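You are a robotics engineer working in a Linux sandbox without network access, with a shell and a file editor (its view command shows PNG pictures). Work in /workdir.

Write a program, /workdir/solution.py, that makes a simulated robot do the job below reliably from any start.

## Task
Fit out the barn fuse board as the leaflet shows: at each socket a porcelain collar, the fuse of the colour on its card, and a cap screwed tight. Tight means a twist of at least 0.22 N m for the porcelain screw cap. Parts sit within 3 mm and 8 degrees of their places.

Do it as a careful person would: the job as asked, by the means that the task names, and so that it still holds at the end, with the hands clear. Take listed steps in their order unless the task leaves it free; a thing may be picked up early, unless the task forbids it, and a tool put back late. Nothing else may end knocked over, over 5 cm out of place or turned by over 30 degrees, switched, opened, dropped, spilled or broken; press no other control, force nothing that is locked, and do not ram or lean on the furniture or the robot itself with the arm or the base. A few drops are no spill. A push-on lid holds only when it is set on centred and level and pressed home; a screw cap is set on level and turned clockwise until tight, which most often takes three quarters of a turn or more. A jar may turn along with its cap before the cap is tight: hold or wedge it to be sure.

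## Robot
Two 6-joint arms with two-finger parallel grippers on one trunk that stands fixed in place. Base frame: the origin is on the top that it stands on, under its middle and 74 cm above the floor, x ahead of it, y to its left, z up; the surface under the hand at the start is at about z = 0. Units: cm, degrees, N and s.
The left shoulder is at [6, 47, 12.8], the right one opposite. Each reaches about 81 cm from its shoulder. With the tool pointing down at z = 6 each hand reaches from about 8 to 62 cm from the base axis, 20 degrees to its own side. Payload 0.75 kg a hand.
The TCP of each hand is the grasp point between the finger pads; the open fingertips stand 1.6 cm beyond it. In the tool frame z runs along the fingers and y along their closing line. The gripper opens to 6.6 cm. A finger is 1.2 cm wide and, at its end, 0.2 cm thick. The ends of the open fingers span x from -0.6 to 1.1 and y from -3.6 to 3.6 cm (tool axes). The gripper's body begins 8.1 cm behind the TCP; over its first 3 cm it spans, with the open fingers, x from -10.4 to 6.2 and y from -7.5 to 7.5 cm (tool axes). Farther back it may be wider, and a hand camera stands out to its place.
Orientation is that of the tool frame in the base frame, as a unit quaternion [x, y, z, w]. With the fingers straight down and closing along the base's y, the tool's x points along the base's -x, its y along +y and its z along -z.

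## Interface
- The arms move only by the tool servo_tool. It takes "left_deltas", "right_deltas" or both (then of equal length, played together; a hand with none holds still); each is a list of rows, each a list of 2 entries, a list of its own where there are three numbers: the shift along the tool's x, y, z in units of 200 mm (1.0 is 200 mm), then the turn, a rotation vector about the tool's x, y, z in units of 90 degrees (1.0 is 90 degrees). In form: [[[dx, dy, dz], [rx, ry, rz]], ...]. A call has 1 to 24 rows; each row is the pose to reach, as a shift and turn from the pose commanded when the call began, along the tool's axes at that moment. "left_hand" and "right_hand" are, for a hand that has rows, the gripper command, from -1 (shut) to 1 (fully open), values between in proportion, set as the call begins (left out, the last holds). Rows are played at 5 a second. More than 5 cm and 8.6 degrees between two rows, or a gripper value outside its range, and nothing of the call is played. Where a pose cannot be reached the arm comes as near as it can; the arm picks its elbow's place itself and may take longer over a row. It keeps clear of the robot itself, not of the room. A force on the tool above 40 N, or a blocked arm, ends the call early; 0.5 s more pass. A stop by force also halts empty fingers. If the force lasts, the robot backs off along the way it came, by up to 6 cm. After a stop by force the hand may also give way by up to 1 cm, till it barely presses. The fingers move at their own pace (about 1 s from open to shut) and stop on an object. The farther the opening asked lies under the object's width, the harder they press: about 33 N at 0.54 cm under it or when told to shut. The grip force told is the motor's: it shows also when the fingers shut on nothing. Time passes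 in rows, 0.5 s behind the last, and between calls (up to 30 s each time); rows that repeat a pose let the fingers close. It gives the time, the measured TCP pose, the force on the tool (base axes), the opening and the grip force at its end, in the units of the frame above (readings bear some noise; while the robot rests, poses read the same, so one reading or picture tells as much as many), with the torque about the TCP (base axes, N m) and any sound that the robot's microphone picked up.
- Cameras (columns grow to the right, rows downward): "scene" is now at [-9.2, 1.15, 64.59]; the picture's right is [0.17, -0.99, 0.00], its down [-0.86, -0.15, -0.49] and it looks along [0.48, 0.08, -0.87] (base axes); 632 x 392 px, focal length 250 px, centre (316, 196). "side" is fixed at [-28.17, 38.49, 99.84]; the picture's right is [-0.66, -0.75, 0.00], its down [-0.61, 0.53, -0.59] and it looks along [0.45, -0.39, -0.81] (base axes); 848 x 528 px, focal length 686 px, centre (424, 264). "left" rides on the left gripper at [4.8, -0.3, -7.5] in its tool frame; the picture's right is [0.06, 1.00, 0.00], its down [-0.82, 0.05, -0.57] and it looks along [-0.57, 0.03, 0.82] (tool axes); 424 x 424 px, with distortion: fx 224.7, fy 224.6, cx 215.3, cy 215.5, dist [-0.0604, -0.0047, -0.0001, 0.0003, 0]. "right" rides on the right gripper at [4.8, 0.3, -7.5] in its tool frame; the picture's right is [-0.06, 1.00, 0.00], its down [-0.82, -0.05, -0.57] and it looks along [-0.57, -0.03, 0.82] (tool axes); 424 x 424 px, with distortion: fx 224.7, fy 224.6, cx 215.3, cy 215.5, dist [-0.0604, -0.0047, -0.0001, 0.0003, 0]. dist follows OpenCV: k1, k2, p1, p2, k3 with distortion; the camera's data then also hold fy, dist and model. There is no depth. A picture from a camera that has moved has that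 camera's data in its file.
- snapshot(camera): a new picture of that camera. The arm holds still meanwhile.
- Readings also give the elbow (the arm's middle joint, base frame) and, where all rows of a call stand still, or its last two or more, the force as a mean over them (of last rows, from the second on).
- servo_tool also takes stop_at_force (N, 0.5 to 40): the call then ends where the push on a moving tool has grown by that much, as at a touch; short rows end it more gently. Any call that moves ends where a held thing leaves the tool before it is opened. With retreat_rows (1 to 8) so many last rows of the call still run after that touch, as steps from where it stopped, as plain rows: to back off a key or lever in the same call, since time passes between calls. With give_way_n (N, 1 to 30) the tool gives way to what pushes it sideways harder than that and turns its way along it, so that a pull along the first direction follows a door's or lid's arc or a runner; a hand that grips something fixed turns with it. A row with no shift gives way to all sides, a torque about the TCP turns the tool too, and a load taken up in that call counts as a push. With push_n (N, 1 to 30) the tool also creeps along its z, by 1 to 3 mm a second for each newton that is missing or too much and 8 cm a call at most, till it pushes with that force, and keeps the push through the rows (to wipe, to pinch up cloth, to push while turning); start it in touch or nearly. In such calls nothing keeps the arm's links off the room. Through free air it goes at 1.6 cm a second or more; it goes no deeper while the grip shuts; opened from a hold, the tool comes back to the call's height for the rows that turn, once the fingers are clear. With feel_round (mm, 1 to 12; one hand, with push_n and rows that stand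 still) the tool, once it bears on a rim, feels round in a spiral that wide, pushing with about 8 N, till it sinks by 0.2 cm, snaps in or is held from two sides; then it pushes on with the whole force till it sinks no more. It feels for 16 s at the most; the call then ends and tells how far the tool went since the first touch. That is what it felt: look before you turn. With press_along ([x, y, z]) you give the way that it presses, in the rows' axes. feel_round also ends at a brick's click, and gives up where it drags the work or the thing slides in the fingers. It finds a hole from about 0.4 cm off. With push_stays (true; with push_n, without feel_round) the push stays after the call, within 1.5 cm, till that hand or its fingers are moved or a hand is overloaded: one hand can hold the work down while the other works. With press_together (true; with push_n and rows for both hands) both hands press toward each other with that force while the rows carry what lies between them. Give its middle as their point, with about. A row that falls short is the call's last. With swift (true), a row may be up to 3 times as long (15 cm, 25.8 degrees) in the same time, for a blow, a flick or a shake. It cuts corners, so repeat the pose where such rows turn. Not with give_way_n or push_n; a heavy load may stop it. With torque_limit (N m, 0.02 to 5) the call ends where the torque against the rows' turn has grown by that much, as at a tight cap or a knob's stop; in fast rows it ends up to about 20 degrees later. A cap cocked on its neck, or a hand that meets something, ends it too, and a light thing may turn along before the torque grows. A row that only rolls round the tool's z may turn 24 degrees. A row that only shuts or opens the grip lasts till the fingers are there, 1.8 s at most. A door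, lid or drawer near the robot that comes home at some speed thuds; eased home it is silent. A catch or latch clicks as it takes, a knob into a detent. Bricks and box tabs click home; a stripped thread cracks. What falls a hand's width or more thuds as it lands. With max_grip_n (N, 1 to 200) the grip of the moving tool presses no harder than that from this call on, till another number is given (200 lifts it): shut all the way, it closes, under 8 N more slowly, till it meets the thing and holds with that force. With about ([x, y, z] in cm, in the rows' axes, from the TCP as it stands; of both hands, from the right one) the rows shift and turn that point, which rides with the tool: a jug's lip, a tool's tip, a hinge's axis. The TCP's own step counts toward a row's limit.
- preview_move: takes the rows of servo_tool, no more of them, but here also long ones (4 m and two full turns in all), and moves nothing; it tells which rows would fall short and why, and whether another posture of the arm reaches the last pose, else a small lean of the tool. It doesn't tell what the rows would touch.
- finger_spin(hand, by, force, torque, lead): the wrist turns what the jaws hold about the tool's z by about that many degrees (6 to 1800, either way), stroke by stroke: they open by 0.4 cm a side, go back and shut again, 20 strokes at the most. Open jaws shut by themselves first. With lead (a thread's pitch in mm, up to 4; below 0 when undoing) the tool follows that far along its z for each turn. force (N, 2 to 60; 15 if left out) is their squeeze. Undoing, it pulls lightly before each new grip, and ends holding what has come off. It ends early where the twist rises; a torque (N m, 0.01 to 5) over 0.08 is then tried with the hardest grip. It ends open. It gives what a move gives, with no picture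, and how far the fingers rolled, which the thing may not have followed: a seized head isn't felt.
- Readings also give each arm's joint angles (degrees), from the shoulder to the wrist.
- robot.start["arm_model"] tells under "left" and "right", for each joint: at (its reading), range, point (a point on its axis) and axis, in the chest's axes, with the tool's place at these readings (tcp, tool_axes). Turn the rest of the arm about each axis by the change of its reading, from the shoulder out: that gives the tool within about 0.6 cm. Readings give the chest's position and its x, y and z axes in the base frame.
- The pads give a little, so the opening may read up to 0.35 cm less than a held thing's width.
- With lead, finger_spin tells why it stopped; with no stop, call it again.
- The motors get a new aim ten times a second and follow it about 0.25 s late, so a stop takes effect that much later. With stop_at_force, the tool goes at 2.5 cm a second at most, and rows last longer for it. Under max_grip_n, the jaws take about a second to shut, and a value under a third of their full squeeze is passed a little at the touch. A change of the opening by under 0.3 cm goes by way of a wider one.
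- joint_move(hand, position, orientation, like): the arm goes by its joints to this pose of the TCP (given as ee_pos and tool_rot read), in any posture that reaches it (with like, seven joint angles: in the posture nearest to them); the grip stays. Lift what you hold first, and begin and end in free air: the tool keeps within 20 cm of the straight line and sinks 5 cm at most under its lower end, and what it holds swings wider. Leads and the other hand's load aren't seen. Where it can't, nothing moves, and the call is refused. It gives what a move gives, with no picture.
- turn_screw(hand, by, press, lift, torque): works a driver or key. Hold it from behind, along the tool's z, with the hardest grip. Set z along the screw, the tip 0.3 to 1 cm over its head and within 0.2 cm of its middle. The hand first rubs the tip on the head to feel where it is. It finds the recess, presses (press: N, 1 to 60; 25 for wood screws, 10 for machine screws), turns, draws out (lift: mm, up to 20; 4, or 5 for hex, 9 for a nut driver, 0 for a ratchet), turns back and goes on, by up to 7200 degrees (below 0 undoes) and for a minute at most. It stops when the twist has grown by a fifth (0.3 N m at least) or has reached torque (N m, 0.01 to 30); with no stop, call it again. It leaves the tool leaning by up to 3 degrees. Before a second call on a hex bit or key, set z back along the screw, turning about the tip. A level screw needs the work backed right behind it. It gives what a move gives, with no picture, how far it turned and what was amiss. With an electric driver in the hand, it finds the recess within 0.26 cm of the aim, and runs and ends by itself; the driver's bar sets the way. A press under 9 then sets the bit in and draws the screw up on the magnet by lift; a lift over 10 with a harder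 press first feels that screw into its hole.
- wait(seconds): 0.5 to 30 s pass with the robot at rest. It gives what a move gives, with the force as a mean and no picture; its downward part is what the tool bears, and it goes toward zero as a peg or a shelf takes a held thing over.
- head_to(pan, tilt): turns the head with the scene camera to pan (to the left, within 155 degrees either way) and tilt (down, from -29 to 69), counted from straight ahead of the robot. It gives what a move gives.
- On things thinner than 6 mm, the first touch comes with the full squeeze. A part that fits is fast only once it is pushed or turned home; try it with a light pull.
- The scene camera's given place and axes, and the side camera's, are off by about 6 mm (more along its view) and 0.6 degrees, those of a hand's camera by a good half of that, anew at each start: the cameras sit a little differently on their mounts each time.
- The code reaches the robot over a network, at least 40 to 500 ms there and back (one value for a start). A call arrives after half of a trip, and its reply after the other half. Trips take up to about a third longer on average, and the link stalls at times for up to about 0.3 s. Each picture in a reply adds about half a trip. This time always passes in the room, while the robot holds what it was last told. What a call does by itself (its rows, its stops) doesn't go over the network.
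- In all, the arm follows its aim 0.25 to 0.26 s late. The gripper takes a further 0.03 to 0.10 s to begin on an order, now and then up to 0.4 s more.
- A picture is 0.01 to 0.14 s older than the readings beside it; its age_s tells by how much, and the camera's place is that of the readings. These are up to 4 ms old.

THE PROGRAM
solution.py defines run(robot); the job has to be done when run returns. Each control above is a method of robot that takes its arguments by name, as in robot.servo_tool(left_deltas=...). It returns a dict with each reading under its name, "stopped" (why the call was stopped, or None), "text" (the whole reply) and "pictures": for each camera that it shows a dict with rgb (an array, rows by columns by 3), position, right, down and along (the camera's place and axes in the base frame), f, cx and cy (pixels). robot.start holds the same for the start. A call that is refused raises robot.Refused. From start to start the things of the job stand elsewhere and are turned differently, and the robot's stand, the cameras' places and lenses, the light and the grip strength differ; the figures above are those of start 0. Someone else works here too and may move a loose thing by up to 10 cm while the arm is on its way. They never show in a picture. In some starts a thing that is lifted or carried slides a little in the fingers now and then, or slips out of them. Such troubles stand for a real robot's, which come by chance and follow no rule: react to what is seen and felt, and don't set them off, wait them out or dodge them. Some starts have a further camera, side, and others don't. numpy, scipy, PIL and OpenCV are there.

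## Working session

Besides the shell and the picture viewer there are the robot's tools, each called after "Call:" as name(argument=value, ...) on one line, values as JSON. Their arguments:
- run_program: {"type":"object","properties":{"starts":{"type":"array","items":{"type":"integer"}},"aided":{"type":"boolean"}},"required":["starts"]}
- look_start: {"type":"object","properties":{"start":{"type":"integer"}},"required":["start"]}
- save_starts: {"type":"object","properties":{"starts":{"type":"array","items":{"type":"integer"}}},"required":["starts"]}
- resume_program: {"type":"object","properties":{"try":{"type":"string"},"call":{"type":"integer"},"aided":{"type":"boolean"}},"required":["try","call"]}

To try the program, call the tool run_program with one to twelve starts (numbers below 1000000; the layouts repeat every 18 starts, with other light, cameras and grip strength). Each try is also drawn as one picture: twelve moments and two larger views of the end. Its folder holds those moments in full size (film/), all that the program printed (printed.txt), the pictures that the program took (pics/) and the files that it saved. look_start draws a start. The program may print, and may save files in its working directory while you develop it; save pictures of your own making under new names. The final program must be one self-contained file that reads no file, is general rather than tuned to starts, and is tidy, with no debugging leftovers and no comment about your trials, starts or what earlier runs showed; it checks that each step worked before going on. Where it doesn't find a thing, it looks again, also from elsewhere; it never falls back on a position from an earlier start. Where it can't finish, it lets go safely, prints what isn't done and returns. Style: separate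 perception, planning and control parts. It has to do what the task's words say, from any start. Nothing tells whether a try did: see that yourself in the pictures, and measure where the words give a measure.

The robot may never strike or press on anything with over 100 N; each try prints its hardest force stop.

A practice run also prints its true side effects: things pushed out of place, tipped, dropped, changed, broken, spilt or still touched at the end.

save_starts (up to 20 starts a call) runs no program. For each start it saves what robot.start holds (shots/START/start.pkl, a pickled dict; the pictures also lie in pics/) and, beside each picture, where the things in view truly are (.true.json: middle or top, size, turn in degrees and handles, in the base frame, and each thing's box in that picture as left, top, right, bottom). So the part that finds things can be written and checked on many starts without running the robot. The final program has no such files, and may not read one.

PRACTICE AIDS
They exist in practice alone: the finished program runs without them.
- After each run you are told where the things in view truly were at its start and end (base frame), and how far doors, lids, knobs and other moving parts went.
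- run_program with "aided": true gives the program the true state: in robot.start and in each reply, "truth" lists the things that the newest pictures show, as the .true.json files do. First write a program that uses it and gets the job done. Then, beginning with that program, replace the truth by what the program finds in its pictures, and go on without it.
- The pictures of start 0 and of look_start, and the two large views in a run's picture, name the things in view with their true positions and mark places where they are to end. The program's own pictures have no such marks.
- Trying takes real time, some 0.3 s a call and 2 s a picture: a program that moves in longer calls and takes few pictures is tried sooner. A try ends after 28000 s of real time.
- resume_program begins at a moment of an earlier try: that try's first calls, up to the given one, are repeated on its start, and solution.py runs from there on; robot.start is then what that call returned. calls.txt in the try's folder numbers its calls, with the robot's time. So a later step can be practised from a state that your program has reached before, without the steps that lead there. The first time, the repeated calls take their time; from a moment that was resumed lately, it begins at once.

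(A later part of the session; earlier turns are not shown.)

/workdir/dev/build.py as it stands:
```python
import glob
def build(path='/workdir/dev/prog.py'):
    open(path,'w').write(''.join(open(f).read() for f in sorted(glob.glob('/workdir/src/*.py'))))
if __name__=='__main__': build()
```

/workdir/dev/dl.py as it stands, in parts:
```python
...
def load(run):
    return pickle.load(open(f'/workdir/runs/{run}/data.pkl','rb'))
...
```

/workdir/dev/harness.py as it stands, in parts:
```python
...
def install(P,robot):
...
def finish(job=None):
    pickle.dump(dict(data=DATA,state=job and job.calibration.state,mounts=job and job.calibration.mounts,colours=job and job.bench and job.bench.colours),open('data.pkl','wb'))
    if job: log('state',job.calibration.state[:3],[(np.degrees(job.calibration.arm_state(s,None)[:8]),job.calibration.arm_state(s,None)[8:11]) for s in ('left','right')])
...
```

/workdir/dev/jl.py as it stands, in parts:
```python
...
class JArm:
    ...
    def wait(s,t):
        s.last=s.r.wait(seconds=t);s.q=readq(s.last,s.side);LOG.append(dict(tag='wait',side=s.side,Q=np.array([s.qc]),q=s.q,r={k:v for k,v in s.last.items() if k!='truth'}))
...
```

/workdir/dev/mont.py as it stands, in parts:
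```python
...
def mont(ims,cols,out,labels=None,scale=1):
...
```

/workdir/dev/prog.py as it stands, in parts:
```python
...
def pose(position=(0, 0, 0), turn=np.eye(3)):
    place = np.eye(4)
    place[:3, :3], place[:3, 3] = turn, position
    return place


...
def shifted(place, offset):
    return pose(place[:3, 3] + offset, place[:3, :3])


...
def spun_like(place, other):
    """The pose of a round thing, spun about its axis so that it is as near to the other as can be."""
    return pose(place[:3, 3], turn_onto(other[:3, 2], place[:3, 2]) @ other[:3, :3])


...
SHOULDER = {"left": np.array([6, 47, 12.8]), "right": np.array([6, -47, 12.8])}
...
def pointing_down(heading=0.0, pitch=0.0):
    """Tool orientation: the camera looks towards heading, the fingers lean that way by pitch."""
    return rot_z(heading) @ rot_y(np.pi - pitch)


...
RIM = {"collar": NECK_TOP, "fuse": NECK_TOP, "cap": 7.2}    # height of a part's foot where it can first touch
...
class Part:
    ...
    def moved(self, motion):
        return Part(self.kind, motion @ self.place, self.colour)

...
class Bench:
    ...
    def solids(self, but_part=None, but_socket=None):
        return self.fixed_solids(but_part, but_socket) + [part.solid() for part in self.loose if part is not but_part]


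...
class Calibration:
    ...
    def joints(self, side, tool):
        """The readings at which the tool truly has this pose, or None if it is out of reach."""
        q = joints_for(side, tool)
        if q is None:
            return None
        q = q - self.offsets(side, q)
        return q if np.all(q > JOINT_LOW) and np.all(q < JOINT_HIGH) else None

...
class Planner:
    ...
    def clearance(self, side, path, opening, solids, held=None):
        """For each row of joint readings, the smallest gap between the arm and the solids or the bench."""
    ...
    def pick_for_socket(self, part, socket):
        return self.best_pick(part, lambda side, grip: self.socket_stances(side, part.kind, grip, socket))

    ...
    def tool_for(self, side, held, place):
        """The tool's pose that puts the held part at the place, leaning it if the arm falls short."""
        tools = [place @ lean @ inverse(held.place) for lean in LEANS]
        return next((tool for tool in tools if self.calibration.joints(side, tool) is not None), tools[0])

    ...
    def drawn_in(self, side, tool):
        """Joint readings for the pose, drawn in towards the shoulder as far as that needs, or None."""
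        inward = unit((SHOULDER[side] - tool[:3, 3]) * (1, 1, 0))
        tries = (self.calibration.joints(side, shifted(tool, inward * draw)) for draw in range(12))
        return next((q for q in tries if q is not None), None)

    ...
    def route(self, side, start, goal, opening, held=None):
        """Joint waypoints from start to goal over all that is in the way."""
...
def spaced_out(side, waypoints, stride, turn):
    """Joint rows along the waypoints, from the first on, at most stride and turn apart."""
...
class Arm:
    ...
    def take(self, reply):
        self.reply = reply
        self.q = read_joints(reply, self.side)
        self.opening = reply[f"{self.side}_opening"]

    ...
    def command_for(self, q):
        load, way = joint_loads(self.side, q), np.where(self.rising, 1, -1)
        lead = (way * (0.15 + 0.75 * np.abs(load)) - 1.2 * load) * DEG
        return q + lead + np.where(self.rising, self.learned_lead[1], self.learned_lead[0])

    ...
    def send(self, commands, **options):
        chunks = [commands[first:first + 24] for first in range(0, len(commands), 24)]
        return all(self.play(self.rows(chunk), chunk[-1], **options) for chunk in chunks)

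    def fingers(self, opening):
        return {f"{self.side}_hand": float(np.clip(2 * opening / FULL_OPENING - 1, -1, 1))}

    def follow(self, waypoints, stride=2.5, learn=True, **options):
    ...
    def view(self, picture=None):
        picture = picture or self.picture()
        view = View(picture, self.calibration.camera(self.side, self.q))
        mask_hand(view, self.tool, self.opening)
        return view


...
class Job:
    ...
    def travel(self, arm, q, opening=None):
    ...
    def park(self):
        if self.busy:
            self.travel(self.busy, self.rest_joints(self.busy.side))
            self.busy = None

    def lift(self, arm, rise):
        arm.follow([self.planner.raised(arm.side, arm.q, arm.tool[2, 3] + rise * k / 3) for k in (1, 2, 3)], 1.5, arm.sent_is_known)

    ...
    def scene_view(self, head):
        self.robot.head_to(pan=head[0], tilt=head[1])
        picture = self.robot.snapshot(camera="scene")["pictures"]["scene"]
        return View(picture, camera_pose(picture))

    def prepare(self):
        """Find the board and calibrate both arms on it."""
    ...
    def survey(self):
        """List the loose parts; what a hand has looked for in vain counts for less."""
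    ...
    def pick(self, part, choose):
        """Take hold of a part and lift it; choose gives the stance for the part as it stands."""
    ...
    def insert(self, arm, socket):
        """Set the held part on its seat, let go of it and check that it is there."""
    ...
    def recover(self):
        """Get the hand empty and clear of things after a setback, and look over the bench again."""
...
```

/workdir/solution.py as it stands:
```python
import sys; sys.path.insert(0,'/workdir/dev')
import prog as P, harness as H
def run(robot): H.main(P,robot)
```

```bash
cd /workdir && cat dev/mont.py dev/dl.py; awk -F'[][ ]' '$2>=60 && $2<=80' runs/015_start32/log.txt | cut -c1-230;  awk -F'[][ ]' '$2>=360 && $2<=380' runs/015_start32/log.txt | cut -c1-230
```

```text
import sys,pickle,cv2,numpy as np
def mont(ims,cols,out,labels=None,scale=1):
    ims=[cv2.resize(i,None,fx=scale,fy=scale,interpolation=cv2.INTER_CUBIC) if scale!=1 else i.copy() for i in ims]
    h=max(i.shape[0] for i in ims); w=max(i.shape[1] for i in ims)
    rows=(len(ims)+cols-1)//cols
    M=np.zeros((rows*h,cols*w,3),np.uint8)
    for k,i in enumerate(ims):
        i=np.ascontiguousarray(i)
        if labels: cv2.putText(i,str(labels[k]),(4,i.shape[0]-8),0,0.55,(255,255,0),1,cv2.LINE_AA)
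        M[k//cols*h:k//cols*h+i.shape[0],k%cols*w:k%cols*w+i.shape[1]]=i
    cv2.imwrite(out,M[:,:,::-1])
import sys,pickle,numpy as np,cv2,importlib
sys.path.insert(0,'/workdir/dev')
import build;build.build()
import prog as P
from mont import mont
np.set_printoptions(precision=2,suppress=True,linewidth=200)
def load(run):
    return pickle.load(open(f'/workdir/runs/{run}/data.pkl','rb'))
def view(rec,mask=True):
    pic=dict(rec['pic']);pic['rgb']=cv2.imdecode(rec['png'],1)
    v=P.View(pic,rec['place'].copy());v.rgb=pic['rgb']
    if mask and rec.get('tool') is not None: P.mask_hand(v,rec['tool'],rec['opening'])
    return v
def draw(v,items,crop=None,s=3):
    im=cv2.resize(v.rgb,None,fx=s,fy=s,interpolation=cv2.INTER_CUBIC)
    for W,c in items:
        for u in v.project(W): cv2.circle(im,tuple(((u+.5)*s*8-4).astype(int)),8,c,-1,cv2.LINE_AA,3)
    if crop is not None:
        c=(v.project(np.array([crop[0]]))[0]*s).astype(int);h=crop[1]*s
        im=cv2.copyMakeBorder(im,h,h,h,h,0);c=np.clip(c,0,[im.shape[1]-2*h,im.shape[0]-2*h]);im=im[c[1]:c[1]+2*h,c[0]:c[0]+2*h]
    return im
def pe(v,kind,colour,place): return P.carry(place,P.part_edges(kind,colour,P.carry(P.inverse(place),v.eye)).points)
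[60 170s] fit standing_parts sup 0.84 n 67 [ 0.05  0.14 -0.18] [-0. -0.  0.]
[60 170s] fit standing_parts sup 0.20 n 17 [ 0.    0.18 -0.13] [-0.   0.1  0. ]
[60 170s] fit standing_parts sup 0.05 n 4 [ 0.06  0.15 -0.01] [ 0.  0. -0.]
[61 172s]   move r 1.50 to [31.5 14.2  3.3] err [-0.1  -0.09  0.04] dq [-0.45  0.41  1.95  0.62 -2.16 -1.21] eq [ 0.09 -0.32  0.5  -0.15 -0.1   0.03]
[62 174s]   move r 1.24 to [31.5 14.2  2.1] err [-0.06 -0.05 -0.28] dq [-0.09  1.04  0.43  0.5  -1.49 -0.6 ] eq [ 0.    0.13  0.24  0.14 -0.15 -0.24]
[63 174s] fit standing_parts sup 0.80 n 60 [ 0.02  0.33 -0.27] [ 0.1 -0.   0. ]
[64 175s]   move r 0.18 to [31.6 14.2  1.7] err [-0.02 -0.01  0.14] dq [-0.03 -0.05  0.39 -0.18 -0.44  0.02] eq [-0.   -0.09 -0.1  -0.    0.26 -0.06]
[65 176s]   move r 0.14 to [31.6 14.2  1.7] err [ 0.15 -0.11 -0.21] dq [ 0.    0.09  0.1   0.   -0.26  0.06] eq [-0.1   0.07  0.22 -0.18 -0.24  0.32]
[66 177s]   move r 0.28 to [31.6 14.2  1.7] err [0.11 0.06 0.2 ] dq [ 0.1  -0.07 -0.22  0.18  0.24 -0.32] eq [-0.09  0.07 -0.48  0.05  0.28 -0.02]
[67 178s]   move r 0.24 to [31.6 14.2  1.7] err [ 0.14 -0.05  0.07] dq [ 0.09 -0.07  0.48 -0.05 -0.28  0.02] eq [-0.08 -0.23  0.36 -0.11 -0.39 -0.06]
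[68 180s] grip 0 -> 4.65 31.9
[69 182s]   move r 2.70 to [31.6 14.1  4.6] err [-0.04  0.03 -0.15] dq [ 0.   -1.56 -2.23 -0.79  3.64  1.32] eq [ 0.03  0.15 -0.01  0.05 -0.12 -0.29]
[70 182s] fit fit_part sup 0.68 n 51 [-0.02 -0.15  0.15] [-0.6 -0.1 -0. ]
[70 182s] fit fit_part sup 0.57 n 46 [-0.03 -0.18  0.13] [-1.7  2.7 -0.4]
[70 182s] SEE_HELD collar [0.6  0.02 1.84] [-29.1  -0.1] world [31.56 14.64  3.08] [-0.1  0.4] ([31.4, 14.5, 3.2], 0)
[70 182s] STEP insert right 3
[71 187s]   move r 30.78 to [ 34.8 -16.1   8.5] err [-0.09 -0.04  0.2 ] dq [-11.11 -49.71  75.12 -38.93 -25.67  72.95] eq [ 0.1  -0.32 -0.07  0.19  0.49  0.33]
[72 187s] fit fit_part sup 0.69 n 51 [-0.17 -0.07  0.15] [ 4.1 -3.9  0.1]
[72 187s] fit fit_part sup 0.64 n 48 [-0.33 -0.22  0.29] [-2.7  3.3  0. ]
[72 187s] SEE_HELD collar [0.49 0.08 1.62] [-24.3  -1.8] world [ 34.96 -15.85   7.63] [-3.7 -4.3] ([35.0, -16.0, 7.3], 0)
[72 187s] fit see_board sup 0.89 n 172 [-0.08 -0.03  0.07] [ 0.  -0.2  0.2]
[73 189s]   move r 1.23 to [ 34.9 -16.    7.5] err [-0.05 -0.04 -0.15] dq [-0.48  3.35 -3.63  4.28  5.08 -5.51] eq [ 0.01  0.1   0.17 -0.02 -0.15  0.12]
[74 189s] fit fit_part sup 0.66 n 49 [-0.03 -0.   -0.14] [ 0.7  0.2 -0. ]
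[74 189s] fit fit_part sup 0.88 n 66 [-0.35 -0.21  0.41] [-3.8  3.5 -0. ]
[74 189s] SEE_HELD collar [0.51 0.01 2.01] [-28.7  -0.3] world [ 35.22 -15.86   5.87] [3.5 3.8] ([35.0, -16.1, 5.9], 5)
[74 189s] fit see_board sup 0.99 n 122 [ 0.01 -0.08  0.01] [-0.1  0.6  0.1]
[75 191s]   move r 0.38 to [ 34.6 -16.2   7.6] err [ 0.09 -0.01  0.16] dq [ 0.27 -2.37  4.37 -4.71 -6.32  5.38] eq [-0.14 -0.14 -0.17  0.26  0.16 -0.38]
[76 192s]   move r 0.19 to [ 34.6 -16.2   7.6] err [ 0.06 -0.03  0.02] dq [ 0.14  0.14  0.17 -0.26 -0.16  0.38] eq [-0.03 -0.05  0.13 -0.47 -0.24  0.62]
[77 193s]   move r 0.07 to [ 34.6 -16.2   7.6] err [-0.12 -0.01 -0.13] dq [ 0.03  0.05 -0.13  0.47  0.24 -0.62] eq [ 0.11  0.11  0.02  0.21  0.19 -0.22]
[78 194s]   move r 0.17 to [ 34.6 -16.2   7.6] err [0.2  0.05 0.2 ] dq [-0.11 -0.11 -0.02 -0.21 -0.19  0.22] eq [-0.19 -0.09 -0.16 -0.13 -0.23  0.15]
[79 196s]   move r 1.27 to [ 34.6 -16.2   6.5] err [ 0.01  0.02 -0.07] dq [ 0.19  1.33  0.97 -1.47 -1.65  1.65] eq [ 0.1   0.17 -0.08 -0.37  0.11  0.7 ]
[79 196s] PRESS_IN True 4.53 [0.01 0.01 4.46] [1.8, 2.0, 2.1]
[80 198s]   move r 0.74 to [ 34.6 -16.2   5.7] err [0.07 0.09 0.39] dq [-0.1   0.83  0.66 -1.03 -1.53  0.85] eq [ 0.08 -0.41 -0.2  -0.17  0.25  0.25]
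[80 198s] PRESS_IN True 4.17 [0.08 0.09 4.12] [-6.6, -4.8, 15.8]
[360 696s]   move r 1.39 to [ 41.3 -26.    5.7] err [ 0.07 -0.08  0.06] dq [ 0.05  1.24  1.06  0.11 -2.31  0.28] eq [-0.1  -0.15  0.11 -0.12 -0.18  0.18]
[361 698s]   move r 2.01 to [ 41.3 -26.    3.8] err [ 0.02  0.03 -0.07] dq [ 0.1   1.95  1.34  0.12 -3.08 -0.18] eq [-0.05  0.09  0.01  0.18 -0.15 -0.22]
[362 698s] fit standing_parts sup 0.97 n 63 [ 0.   -0.   -0.04] [-0.2 -0.  -0. ]
[363 699s]   move r 0.30 to [ 41.3 -26.    3.4] err [-0.04  0.03  0.05] dq [-0.02  0.29  0.19 -0.21 -0.35  0.19] eq [ 0.07 -0.13  0.1   0.   -0.07 -0.01]
[364 701s] grip 0 -> 3.43 32.5
[365 703s]   move r 3.45 to [ 41.2 -26.    6.9] err [-0.09 -0.   -0.18] dq [ 0.   -3.13 -2.65  0.    5.78 -0.01] eq [ 0.09  0.13  0.18 -0.06 -0.11  0.12]
[366 703s] fit fit_part sup 0.85 n 40 [-0.02 -0.01  0.  ] [ 0.2  0.2 -0. ]
[366 703s] SEE_HELD cap [0.   0.01 3.44] [-0.3 -0.2] world [ 41.13 -25.99   4.98] [0.3 0.2] ([41.1, -26.2, 5.0], 0)
[366 703s] STEP insert right 1
[367 707s]   move r 26.17 to [35.  -1.1 12. ] err [-0.26  0.02  0.7 ] dq [ 26.88  25.13 -52.61  -0.14  27.44  56.66] eq [ 0.3  -1.07  0.6  -0.14 -0.21  0.52]
[368 707s] fit fit_part sup 0.35 n 15 [-0.54  0.06  0.78] [ 1.2 -5.9 -0.1]
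[368 707s] fit fit_part sup 0.98 n 50 [-0.18  0.04  0.19] [-1.  -0.9  0.1]
[368 707s] SEE_HELD cap [ 0.14 -0.01  4.44] [-4.4  0.8] world [34.7  -1.08 10.05] [3.5 0.5] ([34.7, -1.3, 10.2], 4)
[368 707s] fit see_board sup 1.00 n 273 [ 0.02  0.06 -0.04] [-0.1 -0.2  0. ]
[369 709s]   move r 0.62 to [34.8 -1.1 12.1] err [ 0.07 -0.05 -0.17] dq [ 0.92 -2.22  5.24 -2.84 -5.28  0.96] eq [-0.16  0.19 -0.04  0.17  0.05 -0.39]
[370 709s] fit fit_part sup 0.96 n 49 [ 0.02  0.   -0.03] [-0.  -0.5 -0. ]
[370 709s] SEE_HELD cap [ 0.09 -0.01  4.47] [-3.9  0.8] world [35.07 -1.1   9.23] [-0.3  0.2] ([35.1, -1.3, 9.4], 0)
[370 709s] fit see_board sup 0.99 n 270 [ 0.02  0.06 -0.05] [-0.1 -0.3  0. ]
[371 711s]   move r 1.04 to [34.8 -1.1 10.9] err [ 0.06  0.07 -0.07] dq [-0.04  0.13  1.74  0.23 -1.89  0.31] eq [-0.    0.4  -0.6  -0.02  0.34  0.3 ]
[371 711s] PRESS_IN True 6.5 [0.05 0.06 6.43] [-0.4, -0.3, 1.7]
[372 714s]   move r 1.61 to [34.8 -1.1  9.2] err [-0.02 -0.04  0.37] dq [ 0.   -0.03  3.13 -0.   -3.25 -0.14] eq [-0.   -0.16 -0.42  0.02  0.64  0.23]
[372 714s] PRESS_IN True 5.28 [-0.03 -0.05  5.2 ] [5.2, 11.0, 4.6]
[373 714s] fit fit_on_socket sup 0.41 n 23 [ 0.07  0.02 -0.14] [-0.2 -0.4 -0. ]
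[373 714s] fit fit_on_socket sup 0.48 n 26 [ 0.21  0.05 -0.09] [ 0.5 -0.7  0. ]
[373 714s] fit fit_on_socket sup 0.98 n 50 [-0.01  0.03  0.38] [-0.1  0.3  0. ]
[373 714s] fit fit_on_socket sup 0.98 n 50 [-0.01  0.03  0.12] [-0.1  0.3  0. ]
[373 714s] fit fit_on_socket sup 0.98 n 50 [-0.02  0.03 -0.14] [-0.1  0.2 -0. ]
[373 714s] SEE_FITTED True cap [-0.02  0.02  5.12] [0.3 0.1] ([35.0, -1.3, 7.0], 0)
[374 715s]   move r 0.03 to [34.8 -1.1  9.7] err [ 0.05 -0.04  0.06] dq [ 0.   -0.01 -0.04 -0.    0.05 -0.  ] eq [-0.09 -0.05 -0.04  0.07  0.06 -0.07]
[375 716s] grip 4.7 -> 4.71 0.0
[376 718s]   move r 2.65 to [34.8 -1.1 12.4] err [ 0.01 -0.01 -0.06] dq [-0.   -0.39 -4.38  0.02  4.76 -0.26] eq [ 0.    0.08 -0.03 -0.03  0.04 -0.01]
[377 718s] fit fit_on_socket sup 0.45 n 29 [0.2  0.06 0.3 ] [ 0.4 -0.5  0. ]
[377 718s] fit fit_on_socket sup 0.97 n 62 [0.07 0.04 0.68] [-0.   0.3 -0. ]
[377 718s] fit fit_on_socket sup 0.97 n 62 [0.06 0.04 0.42] [-0.1  0.2 -0. ]
[377 718s] fit fit_on_socket sup 0.97 n 62 [0.05 0.04 0.17] [-0.1  0.1 -0. ]
[377 718s] fit fit_on_socket sup 0.97 n 62 [ 0.04  0.04 -0.07] [-0.1  0.1 -0. ]
[377 718s] SEE_FITTED True cap [0.06 0.04 5.15] [0.3 0. ] ([35.0, -1.3, 7.0], 0)
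[377 718s] STEP tighten 1
[379 728s]   move r 0.91 to [35.1 -1.1 11.5] err [ 0.29 -0.    0.06] dq [  -1.3     3.35   -4.41    3.1     3.79 -222.84] eq [-0.24  0.14 -0.36 -0.05 -0.1   0.23]
[380 730s]   move r 0.86 to [35.1 -1.1 10.8] err [ 0.09 -0.13  0.01] dq [ 0.24 -0.12  1.77  0.04 -1.32 -0.23] eq [-0.16 -0.31  0.55  0.03 -0.35  0.06]
```

```bash
cd /workdir && python - <<'E'
import sys;sys.path.insert(0,'dev')
from dl import *
D=load('015_start38')['data']
ims=[];lab=[]
for r in D:
    if r['n'] in (149,153,163):
        ims.append(cv2.imread(f"runs/015_start38/ov/{r['n']:04d}.jpg")[:,:,::-1]);lab.append(r['n'])
        print(r['n'],r['opening'],[(t['name'],t['centre'],t.get('tilt')) for t in r['truth'] if 'yellow' in t['name']])
mont(ims,3,'v/slip38.png',lab,0.6)
E
grep -n "" runs/015_start38/calls.txt | sed -n '150,158p' | cut -c1-400
```

```text
149 4.41 [('yellow fuse cartridge', [23.7, 0.2, 2.5], 0)]
153 0.0 [('yellow fuse cartridge', [23.9, 0.0, 2.5], 0)]
163 4.47 [('yellow fuse cartridge', [23.9, 0.0, 2.5], 0)]
150:150 349.2 s servo_tool
151:151 351.8 s servo_tool
152:152 353.8 s servo_tool
153:153 354.3 s snapshot
154:154 355.9 s servo_tool
155:155 358.5 s servo_tool
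156:156 359.7 s joint_move
157:157 365.6 s servo_tool
158:158 368.0 s servo_tool
```

View /workdir/v/slip38.png

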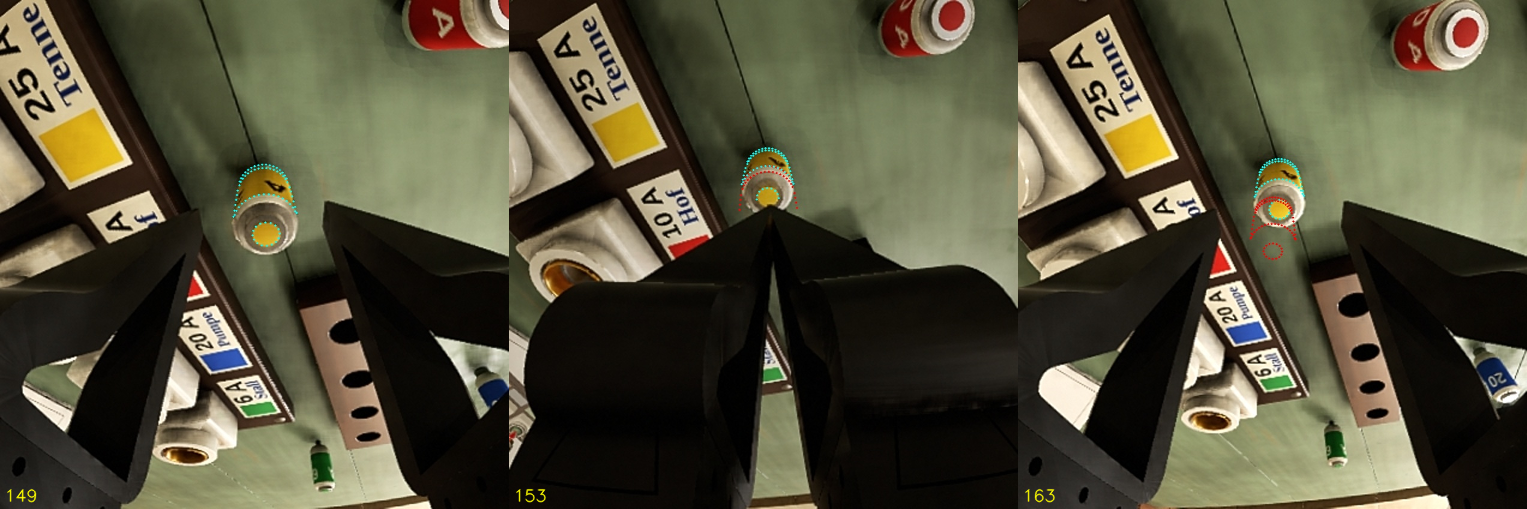

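```bash
cd /workdir && python dev/build.py && cp dev/prog.py solution.py && mkdir -p keep && cp dev/prog.py keep/v1.py && cp -r src keep/src_v1 && python -c "import solution" && wc solution.py
```

```text
 1706  9930 83089 solution.py
```

Call:
run_program(starts=[40,41,42,43])

```text
start 40: the program ran to its end; ended at 1248 s after 564 calls; force stops 0; side effects: none; picture: runs/016_start40/film.png
truly, at the start (base frame, cm): porcelain collar middle [18.8, 31.7, 0.6], turned 132.0 degrees; green fuse cartridge middle [2.2, -20.9, 2.5], turned -3.0 degrees; porcelain collar middle [25.4, 43.2, 0.6], turned 129.0 degrees; blue fuse cartridge middle [31.9, -0.4, 2.5], turned -76.0 degrees; porcelain collar middle [30.5, 23.5, 0.6], turned 98.0 degrees; red fuse cartridge middle [-1.7, 19.6, 2.5], turned 136.0 degrees; porcelain collar middle [28.3, 32.7, 0.6], turned -70.0 degrees; yellow fuse cartridge middle [41.0, 30.1, 2.5], turned 119.0 degrees; porcelain screw cap middle [12.4, -13.7, 1.7], turned -115.0 degrees; porcelain screw cap middle [7.7, -27.3, 1.7], turned 3.0 degrees; porcelain screw cap middle [20.1, -19.4, 1.7], turned 68.0 degrees; porcelain screw cap middle [31.0, -27.0, 1.7], turned 15.0 degrees; fuse board leaflet middle [48.4, 1.0, 13.3], turned -97.0 degrees; fuse block middle [11.5, 13.0, 1.1], turned -90.0 degrees
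truly, at the end (base frame, cm): porcelain collar middle [25.0, 3.7, 4.8], turned 132.0 degrees; green fuse cartridge middle [25.0, 11.2, 4.7], turned -79.0 degrees; porcelain collar middle [25.0, 11.0, 4.8], turned 114.0 degrees; blue fuse cartridge middle [25.0, 3.7, 4.7], turned -76.0 degrees; porcelain collar middle [25.0, -3.8, 4.8], turned 113.0 degrees; red fuse cartridge middle [25.0, -3.7, 4.7], turned -134.0 degrees; porcelain collar middle [25.0, -11.2, 4.8], turned -86.0 degrees; yellow fuse cartridge middle [25.0, -11.1, 4.7], turned 118.0 degrees; porcelain screw cap middle [25.0, 11.1, 5.9], turned -81.0 degrees; porcelain screw cap middle [25.0, 3.7, 5.9], turned -96.0 degrees; porcelain screw cap middle [25.0, -11.1, 5.9], turned -33.0 degrees; porcelain screw cap middle [25.0, -3.7, 5.9], turned -25.0 degrees; fuse block middle [11.5, 13.0, 1.1], turned -90.0 degrees
All four sockets are fitted out and their caps are tight.

start 41: the program ran to its end; ended at 1116 s after 563 calls; force stops 0; side effects: none; picture: runs/016_start41/film.png
truly, at the start (base frame, cm): porcelain collar middle [24.9, 22.4, 0.6], turned -173.0 degrees; green fuse cartridge middle [33.8, 18.3, 2.5], turned 60.0 degrees; porcelain collar middle [28.5, 30.2, 0.6], turned 92.0 degrees; blue fuse cartridge middle [29.8, 36.0, 2.5], turned 67.0 degrees; porcelain collar middle [46.6, 25.7, 0.6], turned -153.0 degrees; red fuse cartridge middle [20.0, 30.1, 2.5], turned -161.0 degrees; porcelain collar middle [37.3, 34.3, 0.6], turned 27.0 degrees; yellow fuse cartridge middle [6.5, 5.9, 2.5], turned 31.0 degrees; porcelain screw cap middle [9.4, -17.3, 1.7], turned -46.0 degrees; porcelain screw cap middle [26.9, -32.0, 1.7], turned -169.0 degrees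; porcelain screw cap middle [29.6, -25.5, 1.7], turned 93.0 degrees; porcelain screw cap middle [24.9, -41.7, 1.7], turned -59.0 degrees; fuse board leaflet middle [51.1, -2.8, 13.3], turned -98.0 degrees; fuse block middle [16.5, 13.0, 1.1], turned -90.0 degrees
truly, at the end (base frame, cm): porcelain collar middle [30.0, -3.7, 4.8], turned -173.0 degrees; green fuse cartridge middle [30.0, 11.1, 4.7], turned 118.0 degrees; porcelain collar middle [30.0, 3.7, 4.8], turned 123.0 degrees; blue fuse cartridge middle [30.0, 3.7, 4.7], turned 96.0 degrees; porcelain collar middle [30.0, -11.1, 4.8], turned -152.0 degrees; red fuse cartridge middle [30.0, -3.7, 4.7], turned -101.0 degrees; porcelain collar middle [30.0, 11.1, 4.8], turned 15.0 degrees; yellow fuse cartridge middle [30.1, -11.1, 4.7], turned -15.0 degrees; porcelain screw cap middle [30.0, 11.1, 5.9], turned 4.0 degrees; porcelain screw cap middle [30.0, 3.7, 5.9], turned 162.0 degrees; porcelain screw cap middle [30.0, -3.7, 5.9], turned 37.0 degrees; porcelain screw cap middle [30.0, -11.1, 5.9], turned -85.0 degrees; fuse block middle [16.5, 13.0, 1.1], turned -90.0 degrees
All four sockets are fitted out and their caps are tight.

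start 42: the program ran to its end; ended at 1231 s after 574 calls; force stops 0; side effects: none; picture: runs/016_start42/film.png
truly, at the start (base frame, cm): porcelain collar middle [39.6, 17.2, 0.6], turned 123.0 degrees; green fuse cartridge middle [54.7, 7.7, 2.5], turned -101.0 degrees; porcelain collar middle [36.4, 24.8, 0.6], turned 84.0 degrees; blue fuse cartridge middle [28.0, 28.0, 2.5], turned 35.0 degrees; porcelain collar middle [52.9, 18.3, 0.6], turned -135.0 degrees; red fuse cartridge middle [24.2, -6.5, 2.5], turned -25.0 degrees; porcelain collar middle [40.4, 32.5, 0.6], turned -155.0 degrees; yellow fuse cartridge middle [50.5, -10.9, 2.5], turned 53.0 degrees; porcelain screw cap middle [21.8, -34.4, 1.7], turned 91.0 degrees; porcelain screw cap middle [37.7, -33.8, 1.7], turned 177.0 degrees; porcelain screw cap middle [29.5, -23.8, 1.7], turned 65.0 degrees; porcelain screw cap middle [28.2, -32.1, 1.7], turned -159.0 degrees; fuse block middle [26.5, 8.0, 1.1], turned -90.0 degrees; fuse board leaflet middle [69.5, -11.8, 13.3], turned -96.0 degrees
truly, at the end (base frame, cm): porcelain collar middle [40.1, -8.7, 4.8], turned 108.0 degrees; green fuse cartridge middle [40.0, 6.1, 4.7], turned -56.0 degrees; porcelain collar middle [40.1, -1.3, 4.8], turned 68.0 degrees; blue fuse cartridge middle [40.0, -1.3, 4.7], turned 63.0 degrees; porcelain collar middle [40.1, -16.1, 4.8], turned -150.0 degrees; red fuse cartridge middle [40.0, -8.6, 4.7], turned -86.0 degrees; porcelain collar middle [40.0, 6.0, 4.8], turned -156.0 degrees; yellow fuse cartridge middle [40.1, -16.1, 4.7], turned 98.0 degrees; porcelain screw cap middle [40.0, -16.1, 5.9], turned 50.0 degrees; porcelain screw cap middle [40.0, -1.3, 5.9], turned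 137.0 degrees; porcelain screw cap middle [40.0, 6.1, 5.9], turned 21.0 degrees; porcelain screw cap middle [40.0, -8.7, 5.9], turned 160.0 degrees; fuse block middle [26.5, 8.0, 1.1], turned -90.0 degrees
Setback: the cap is not where it stood.
All four sockets are fitted out and their caps are tight.

start 43: the program ran to its end; ended at 1131 s after 580 calls; force stops 0; side effects: none; picture: runs/016_start43/film.png
truly, at the start (base frame, cm): porcelain collar middle [30.8, 34.1, 0.6], turned -50.0 degrees; green fuse cartridge middle [43.4, -13.6, 2.5], turned 37.0 degrees; porcelain collar middle [39.1, 38.1, 0.6], turned -57.0 degrees; blue fuse cartridge middle [14.9, 18.2, 2.5], turned -48.0 degrees; porcelain collar middle [39.6, 28.5, 0.6], turned 124.0 degrees; red fuse cartridge middle [27.5, -22.5, 2.5], turned 101.0 degrees; porcelain collar middle [56.1, 37.4, 0.6], turned -109.0 degrees; yellow fuse cartridge middle [20.0, 11.8, 2.5], turned -114.0 degrees; porcelain screw cap middle [17.7, -6.4, 1.7], turned 172.0 degrees; porcelain screw cap middle [17.4, -17.5, 1.7], turned 116.0 degrees; porcelain screw cap middle [46.3, -19.8, 1.7], turned 128.0 degrees; porcelain screw cap middle [24.2, -34.3, 1.7], turned 105.0 degrees; fuse block middle [26.5, 18.0, 1.1], turned -90.0 degrees; fuse board leaflet middle [64.9, 6.8, 13.3], turned -81.0 degrees
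truly, at the end (base frame, cm): porcelain collar middle [40.0, 16.0, 4.8], turned -47.0 degrees; green fuse cartridge middle [40.0, 16.1, 4.7], turned 68.0 degrees; porcelain collar middle [40.0, 1.3, 4.8], turned -72.0 degrees; blue fuse cartridge middle [40.0, 8.7, 4.7], turned 24.0 degrees; porcelain collar middle [40.0, 8.7, 4.8], turned 110.0 degrees; red fuse cartridge middle [40.0, 1.3, 4.7], turned 69.0 degrees; porcelain collar middle [40.0, -6.2, 4.8], turned -138.0 degrees; yellow fuse cartridge middle [40.0, -6.1, 4.7], turned 168.0 degrees; porcelain screw cap middle [40.0, 16.1, 5.9], turned -158.0 degrees; porcelain screw cap middle [40.0, 8.7, 5.9], turned 165.0 degrees; porcelain screw cap middle [40.0, 1.3, 5.9], turned 86.0 degrees; porcelain screw cap middle [40.0, -6.1, 5.9], turned 63.0 degrees; fuse block middle [26.5, 18.0, 1.1], turned -90.0 degrees
Setback: the collar is not where it stood.
All four sockets are fitted out and their caps are tight.
```

View /workdir/runs/016_start40/film.png

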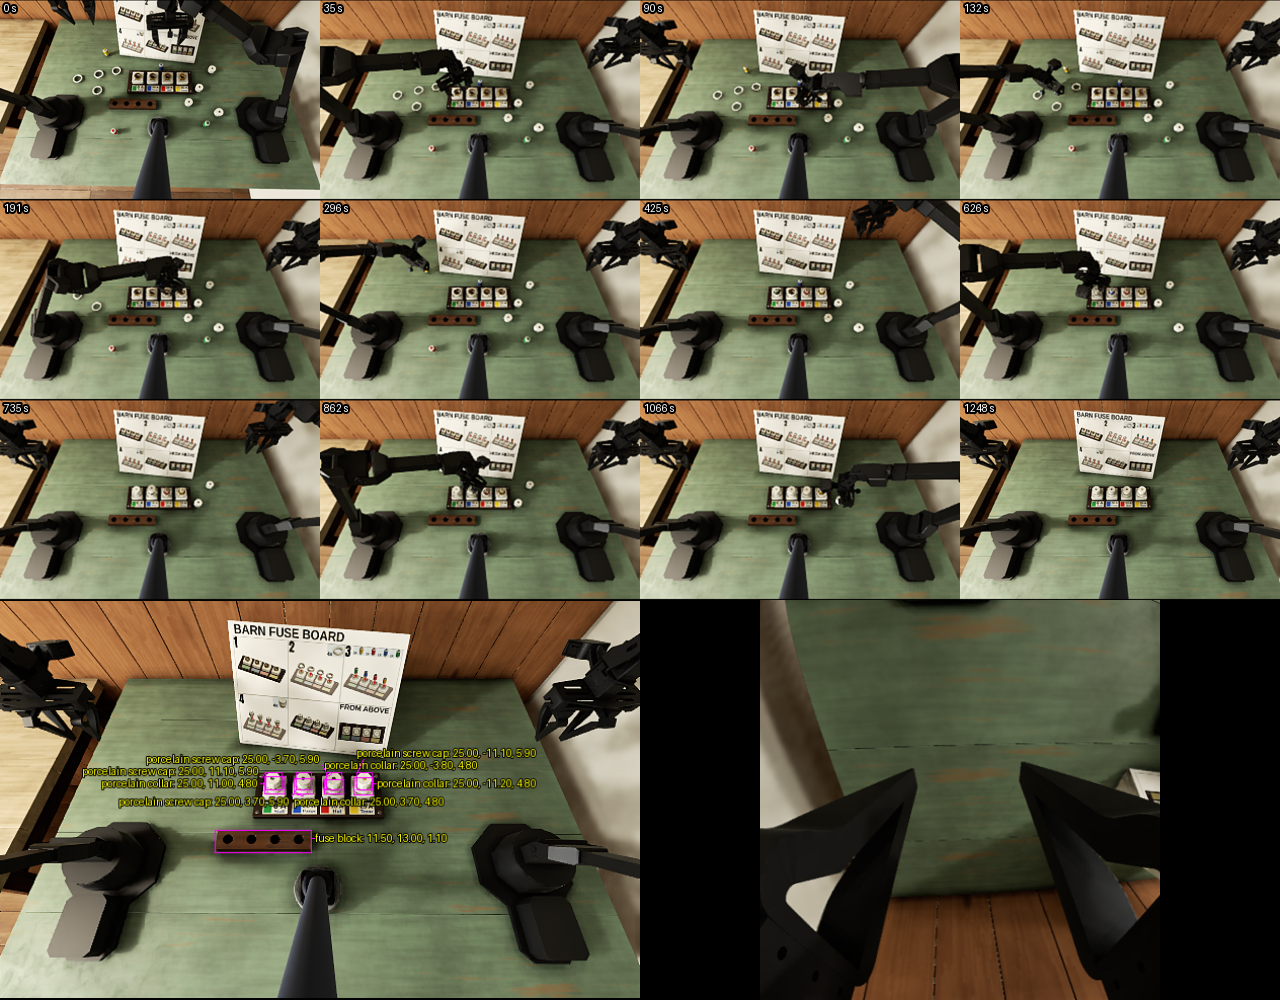

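```bash
cd /workdir && cat dev/scenes.py | head -40; ls shots | tr '\n' ' '; python - <<'E'
import json,glob
for s in (2,20,38,4,22):
    f=glob.glob(f'/workdir/shots/{s}/**/*scene.true.json',recursive=True)
    if f:
        T=json.load(open(f[0]));T=T if isinstance(T,list) else T.get('things',T)
        print(s,[(t['name'][:9],t.get('centre')) for t in T][:5])
E
```

```text
from dl import *
import json,glob,os
def scenes():
    if os.path.exists('/workdir/dev/scenes.pkl'): S=pickle.load(open('/workdir/dev/scenes.pkl','rb'))
    else:
        S=[]
        for s in range(18):
            st=pickle.load(open(f'/workdir/shots/{s}/start.pkl','rb'))
            T=json.load(open(glob.glob(f'/workdir/shots/{s}/pics/*scene.true.json')[0]));T=T if isinstance(T,list) else T['things']
            pics=[st['pictures']['scene']]
            if s in (4,6,13,16): pics+=pickle.load(open(f'/workdir/runs/007_start{s}/scene.pkl','rb'))[1][:2]
            for p in pics:
                v=P.View(p,P.camera_pose(p));f=P.find_board(v)
                if f: S.append((s,p,T,(f[0],f[1],P.find_leaflet(v,f[0]),P.find_block(v,f[0]))))
                else: print('no board',s)
        pickle.dump(S,open('/workdir/dev/scenes.pkl','wb'))
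    for s,p,T,b in S:
        v=P.View(p,P.camera_pose(p));v.rgb=p['rgb'];yield s,v,T,P.Bench(*b)
0 1 10 11 12 13 14 15 16 17 2 3 4 5 6 7 8 9 2 [('porcelain', [37.2, 28.3, 0.6]), ('green fus', [27.0, 31.5, 2.5]), ('porcelain', [33.9, 43.2, 0.6]), ('blue fuse', [10.5, 22.2, 2.5]), ('porcelain', [47.2, 31.8, 0.6])]
4 [('porcelain', [18.8, 31.7, 0.6]), ('green fus', [2.2, -20.9, 2.5]), ('porcelain', [25.4, 43.2, 0.6]), ('blue fuse', [31.9, -0.4, 2.5]), ('porcelain', [30.5, 23.5, 0.6])]
```

```bash
cd /workdir && python - <<'E'
import sys;sys.path.insert(0,'dev')
from dl import *
D=load('015_start38')['data']
for r in D:
    if r['n']==153:
        for t in r['truth'][:4]: print(t)
E
ls dev
```

```text
{'name': 'porcelain collar', 'centre': [35.0, -6.1, 4.8], 'size': [4.7, 4.7, 1.1], 'yaw': -67.0, 'tilt': 0, 'foot_top_z': [4.2, 5.3]}
{'name': 'green fuse cartridge', 'centre': [27.0, 31.6, 2.5], 'size': [2.2, 2.2, 5.0], 'yaw': 170.0, 'tilt': 0, 'foot_top_z': [0.0, 5.0]}
{'name': 'porcelain collar', 'centre': [35.0, 8.7, 4.8], 'size': [4.7, 4.7, 1.1], 'yaw': 58.0, 'tilt': 0, 'foot_top_z': [4.2, 5.3]}
{'name': 'blue fuse cartridge', 'centre': [10.5, 22.2, 2.5], 'size': [2.2, 2.2, 5.0], 'yaw': -27.0, 'tilt': 0, 'foot_top_z': [0.0, 5.0]}
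D.pkl
D2.pkl
__pycache__
board_ba.py
board_cal.py
build.py
cal2.py
dl.py
e0.py
e1.py
e2.py
e3.py
e4.py
ed.py
fing.py
fk.py
harness.py
heldcollars.pkl
jl.py
mont.py
mounts.pkl
moved.py
parts_cal.py
prog.py
scenes.pkl
scenes.py
stats.py
stub.py
t_bias.py
t_bias2.py
t_bias3.py
t_edge.py
t_fp.py
t_sag.py
t_scene.py
t_seat.py
t_seat2.py
vis.py
xl.py
```

```bash
cd /workdir && cat > dev/e5.py <<'E'
import sys; sys.path.insert(0,'/workdir/dev')
import prog as P, harness as H, numpy as np, traceback
NAME={'cap':'screw cap','fuse':'cartridge','collar':'collar'}
def run(robot):
    r=H.install(P,robot);H.MAXSB=30;job=P.Job(r);rng=np.random.default_rng(int(abs(robot.start['left_ee_pos'][0])*100))
    try:
        job.prepare();job.survey()
        parts=list(job.bench.loose);parts=[p for p in parts if p.kind=='collar'][:2]+[p for p in parts if p.kind=='fuse']+[p for p in parts if p.kind=='cap']
        for part in parts:
            try:
                socket=job.bench.colours.index(part.colour) if part.colour else int(rng.integers(4))
                before=H.SPY.truth
                arm=job.pick(part,lambda:job.planner.pick_for_socket(part,socket));held=arm.held
                facing=job.planner.facing(arm.side,held,socket)
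                goal=job.planner.tool_for(arm.side,held,P.shifted(P.spun_like(job.bench.socket(socket),facing),P.UP*(P.RIM[held.kind]+1.4)))
                way=P.spaced_out(arm.side,[arm.q.copy()]+job.planner.route(arm.side,arm.q,job.calibration.joints(arm.side,goal),arm.opening,held),2.5,5.5*P.DEG)
                k=int(rng.integers(0,len(way)));k=min(k,20)
                if k>0: arm.follow(way[1:k+1][:max(1,k-1)])
                at=held.moved(arm.tool).middle
                arm.send([arm.command_for(q) for q in way[k:k+3]]+[arm.command_for(way[min(k+2,len(way)-1)])]*2,**arm.fingers(arm.opening+1.0));arm.held=None
                rep=r.wait(seconds=4);arm.take(rep)
                job.lift(arm,5);v=arm.view()
                job.park();job.scene_view((0,63))
                T=[t for t in H.SPY.truth if NAME[part.kind] in t['name'] and (not part.colour or part.colour in t['name'])]
                known=[p.middle for p in job.bench.loose]+[np.array(c) for c in H.CUR.setdefault('dropped',[])]
                T=[t for t in T if min(np.linalg.norm(np.array(t['centre'])-c) for c in known)>1.8]
                H.log('DROP',str(part),k,len(way),at.round(1),[(t['centre'],t['tilt'],t['yaw']) for t in T])
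                if T:
                    c=np.array(T[0]['centre']);H.CUR['dropped'].append(c)
                    for hgt,dh in ((14,0),(7.5,0.9),(5.5,-0.9)):
                        sh=P.SHOULDER[arm.side];hd=np.arctan2(c[1]-sh[1],c[0]-sh[0])+dh
                        q=job.planner.drawn_in(arm.side,P.pose(c+P.UP*hgt,P.pointing_down(hd,12*P.DEG)))
                        if q is not None and job.planner.clearance(arm.side,[q],6.6,job.bench.solids())[0]>1:
                            job.travel(arm,q,6.0);arm.view()
            except P.Setback: 
                job.recover()
    except Exception: H.log(traceback.format_exc());print(traceback.format_exc()[-500:])
    H.finish(job)
E
cp dev/e5.py solution.py
```

```text
(no output)
```

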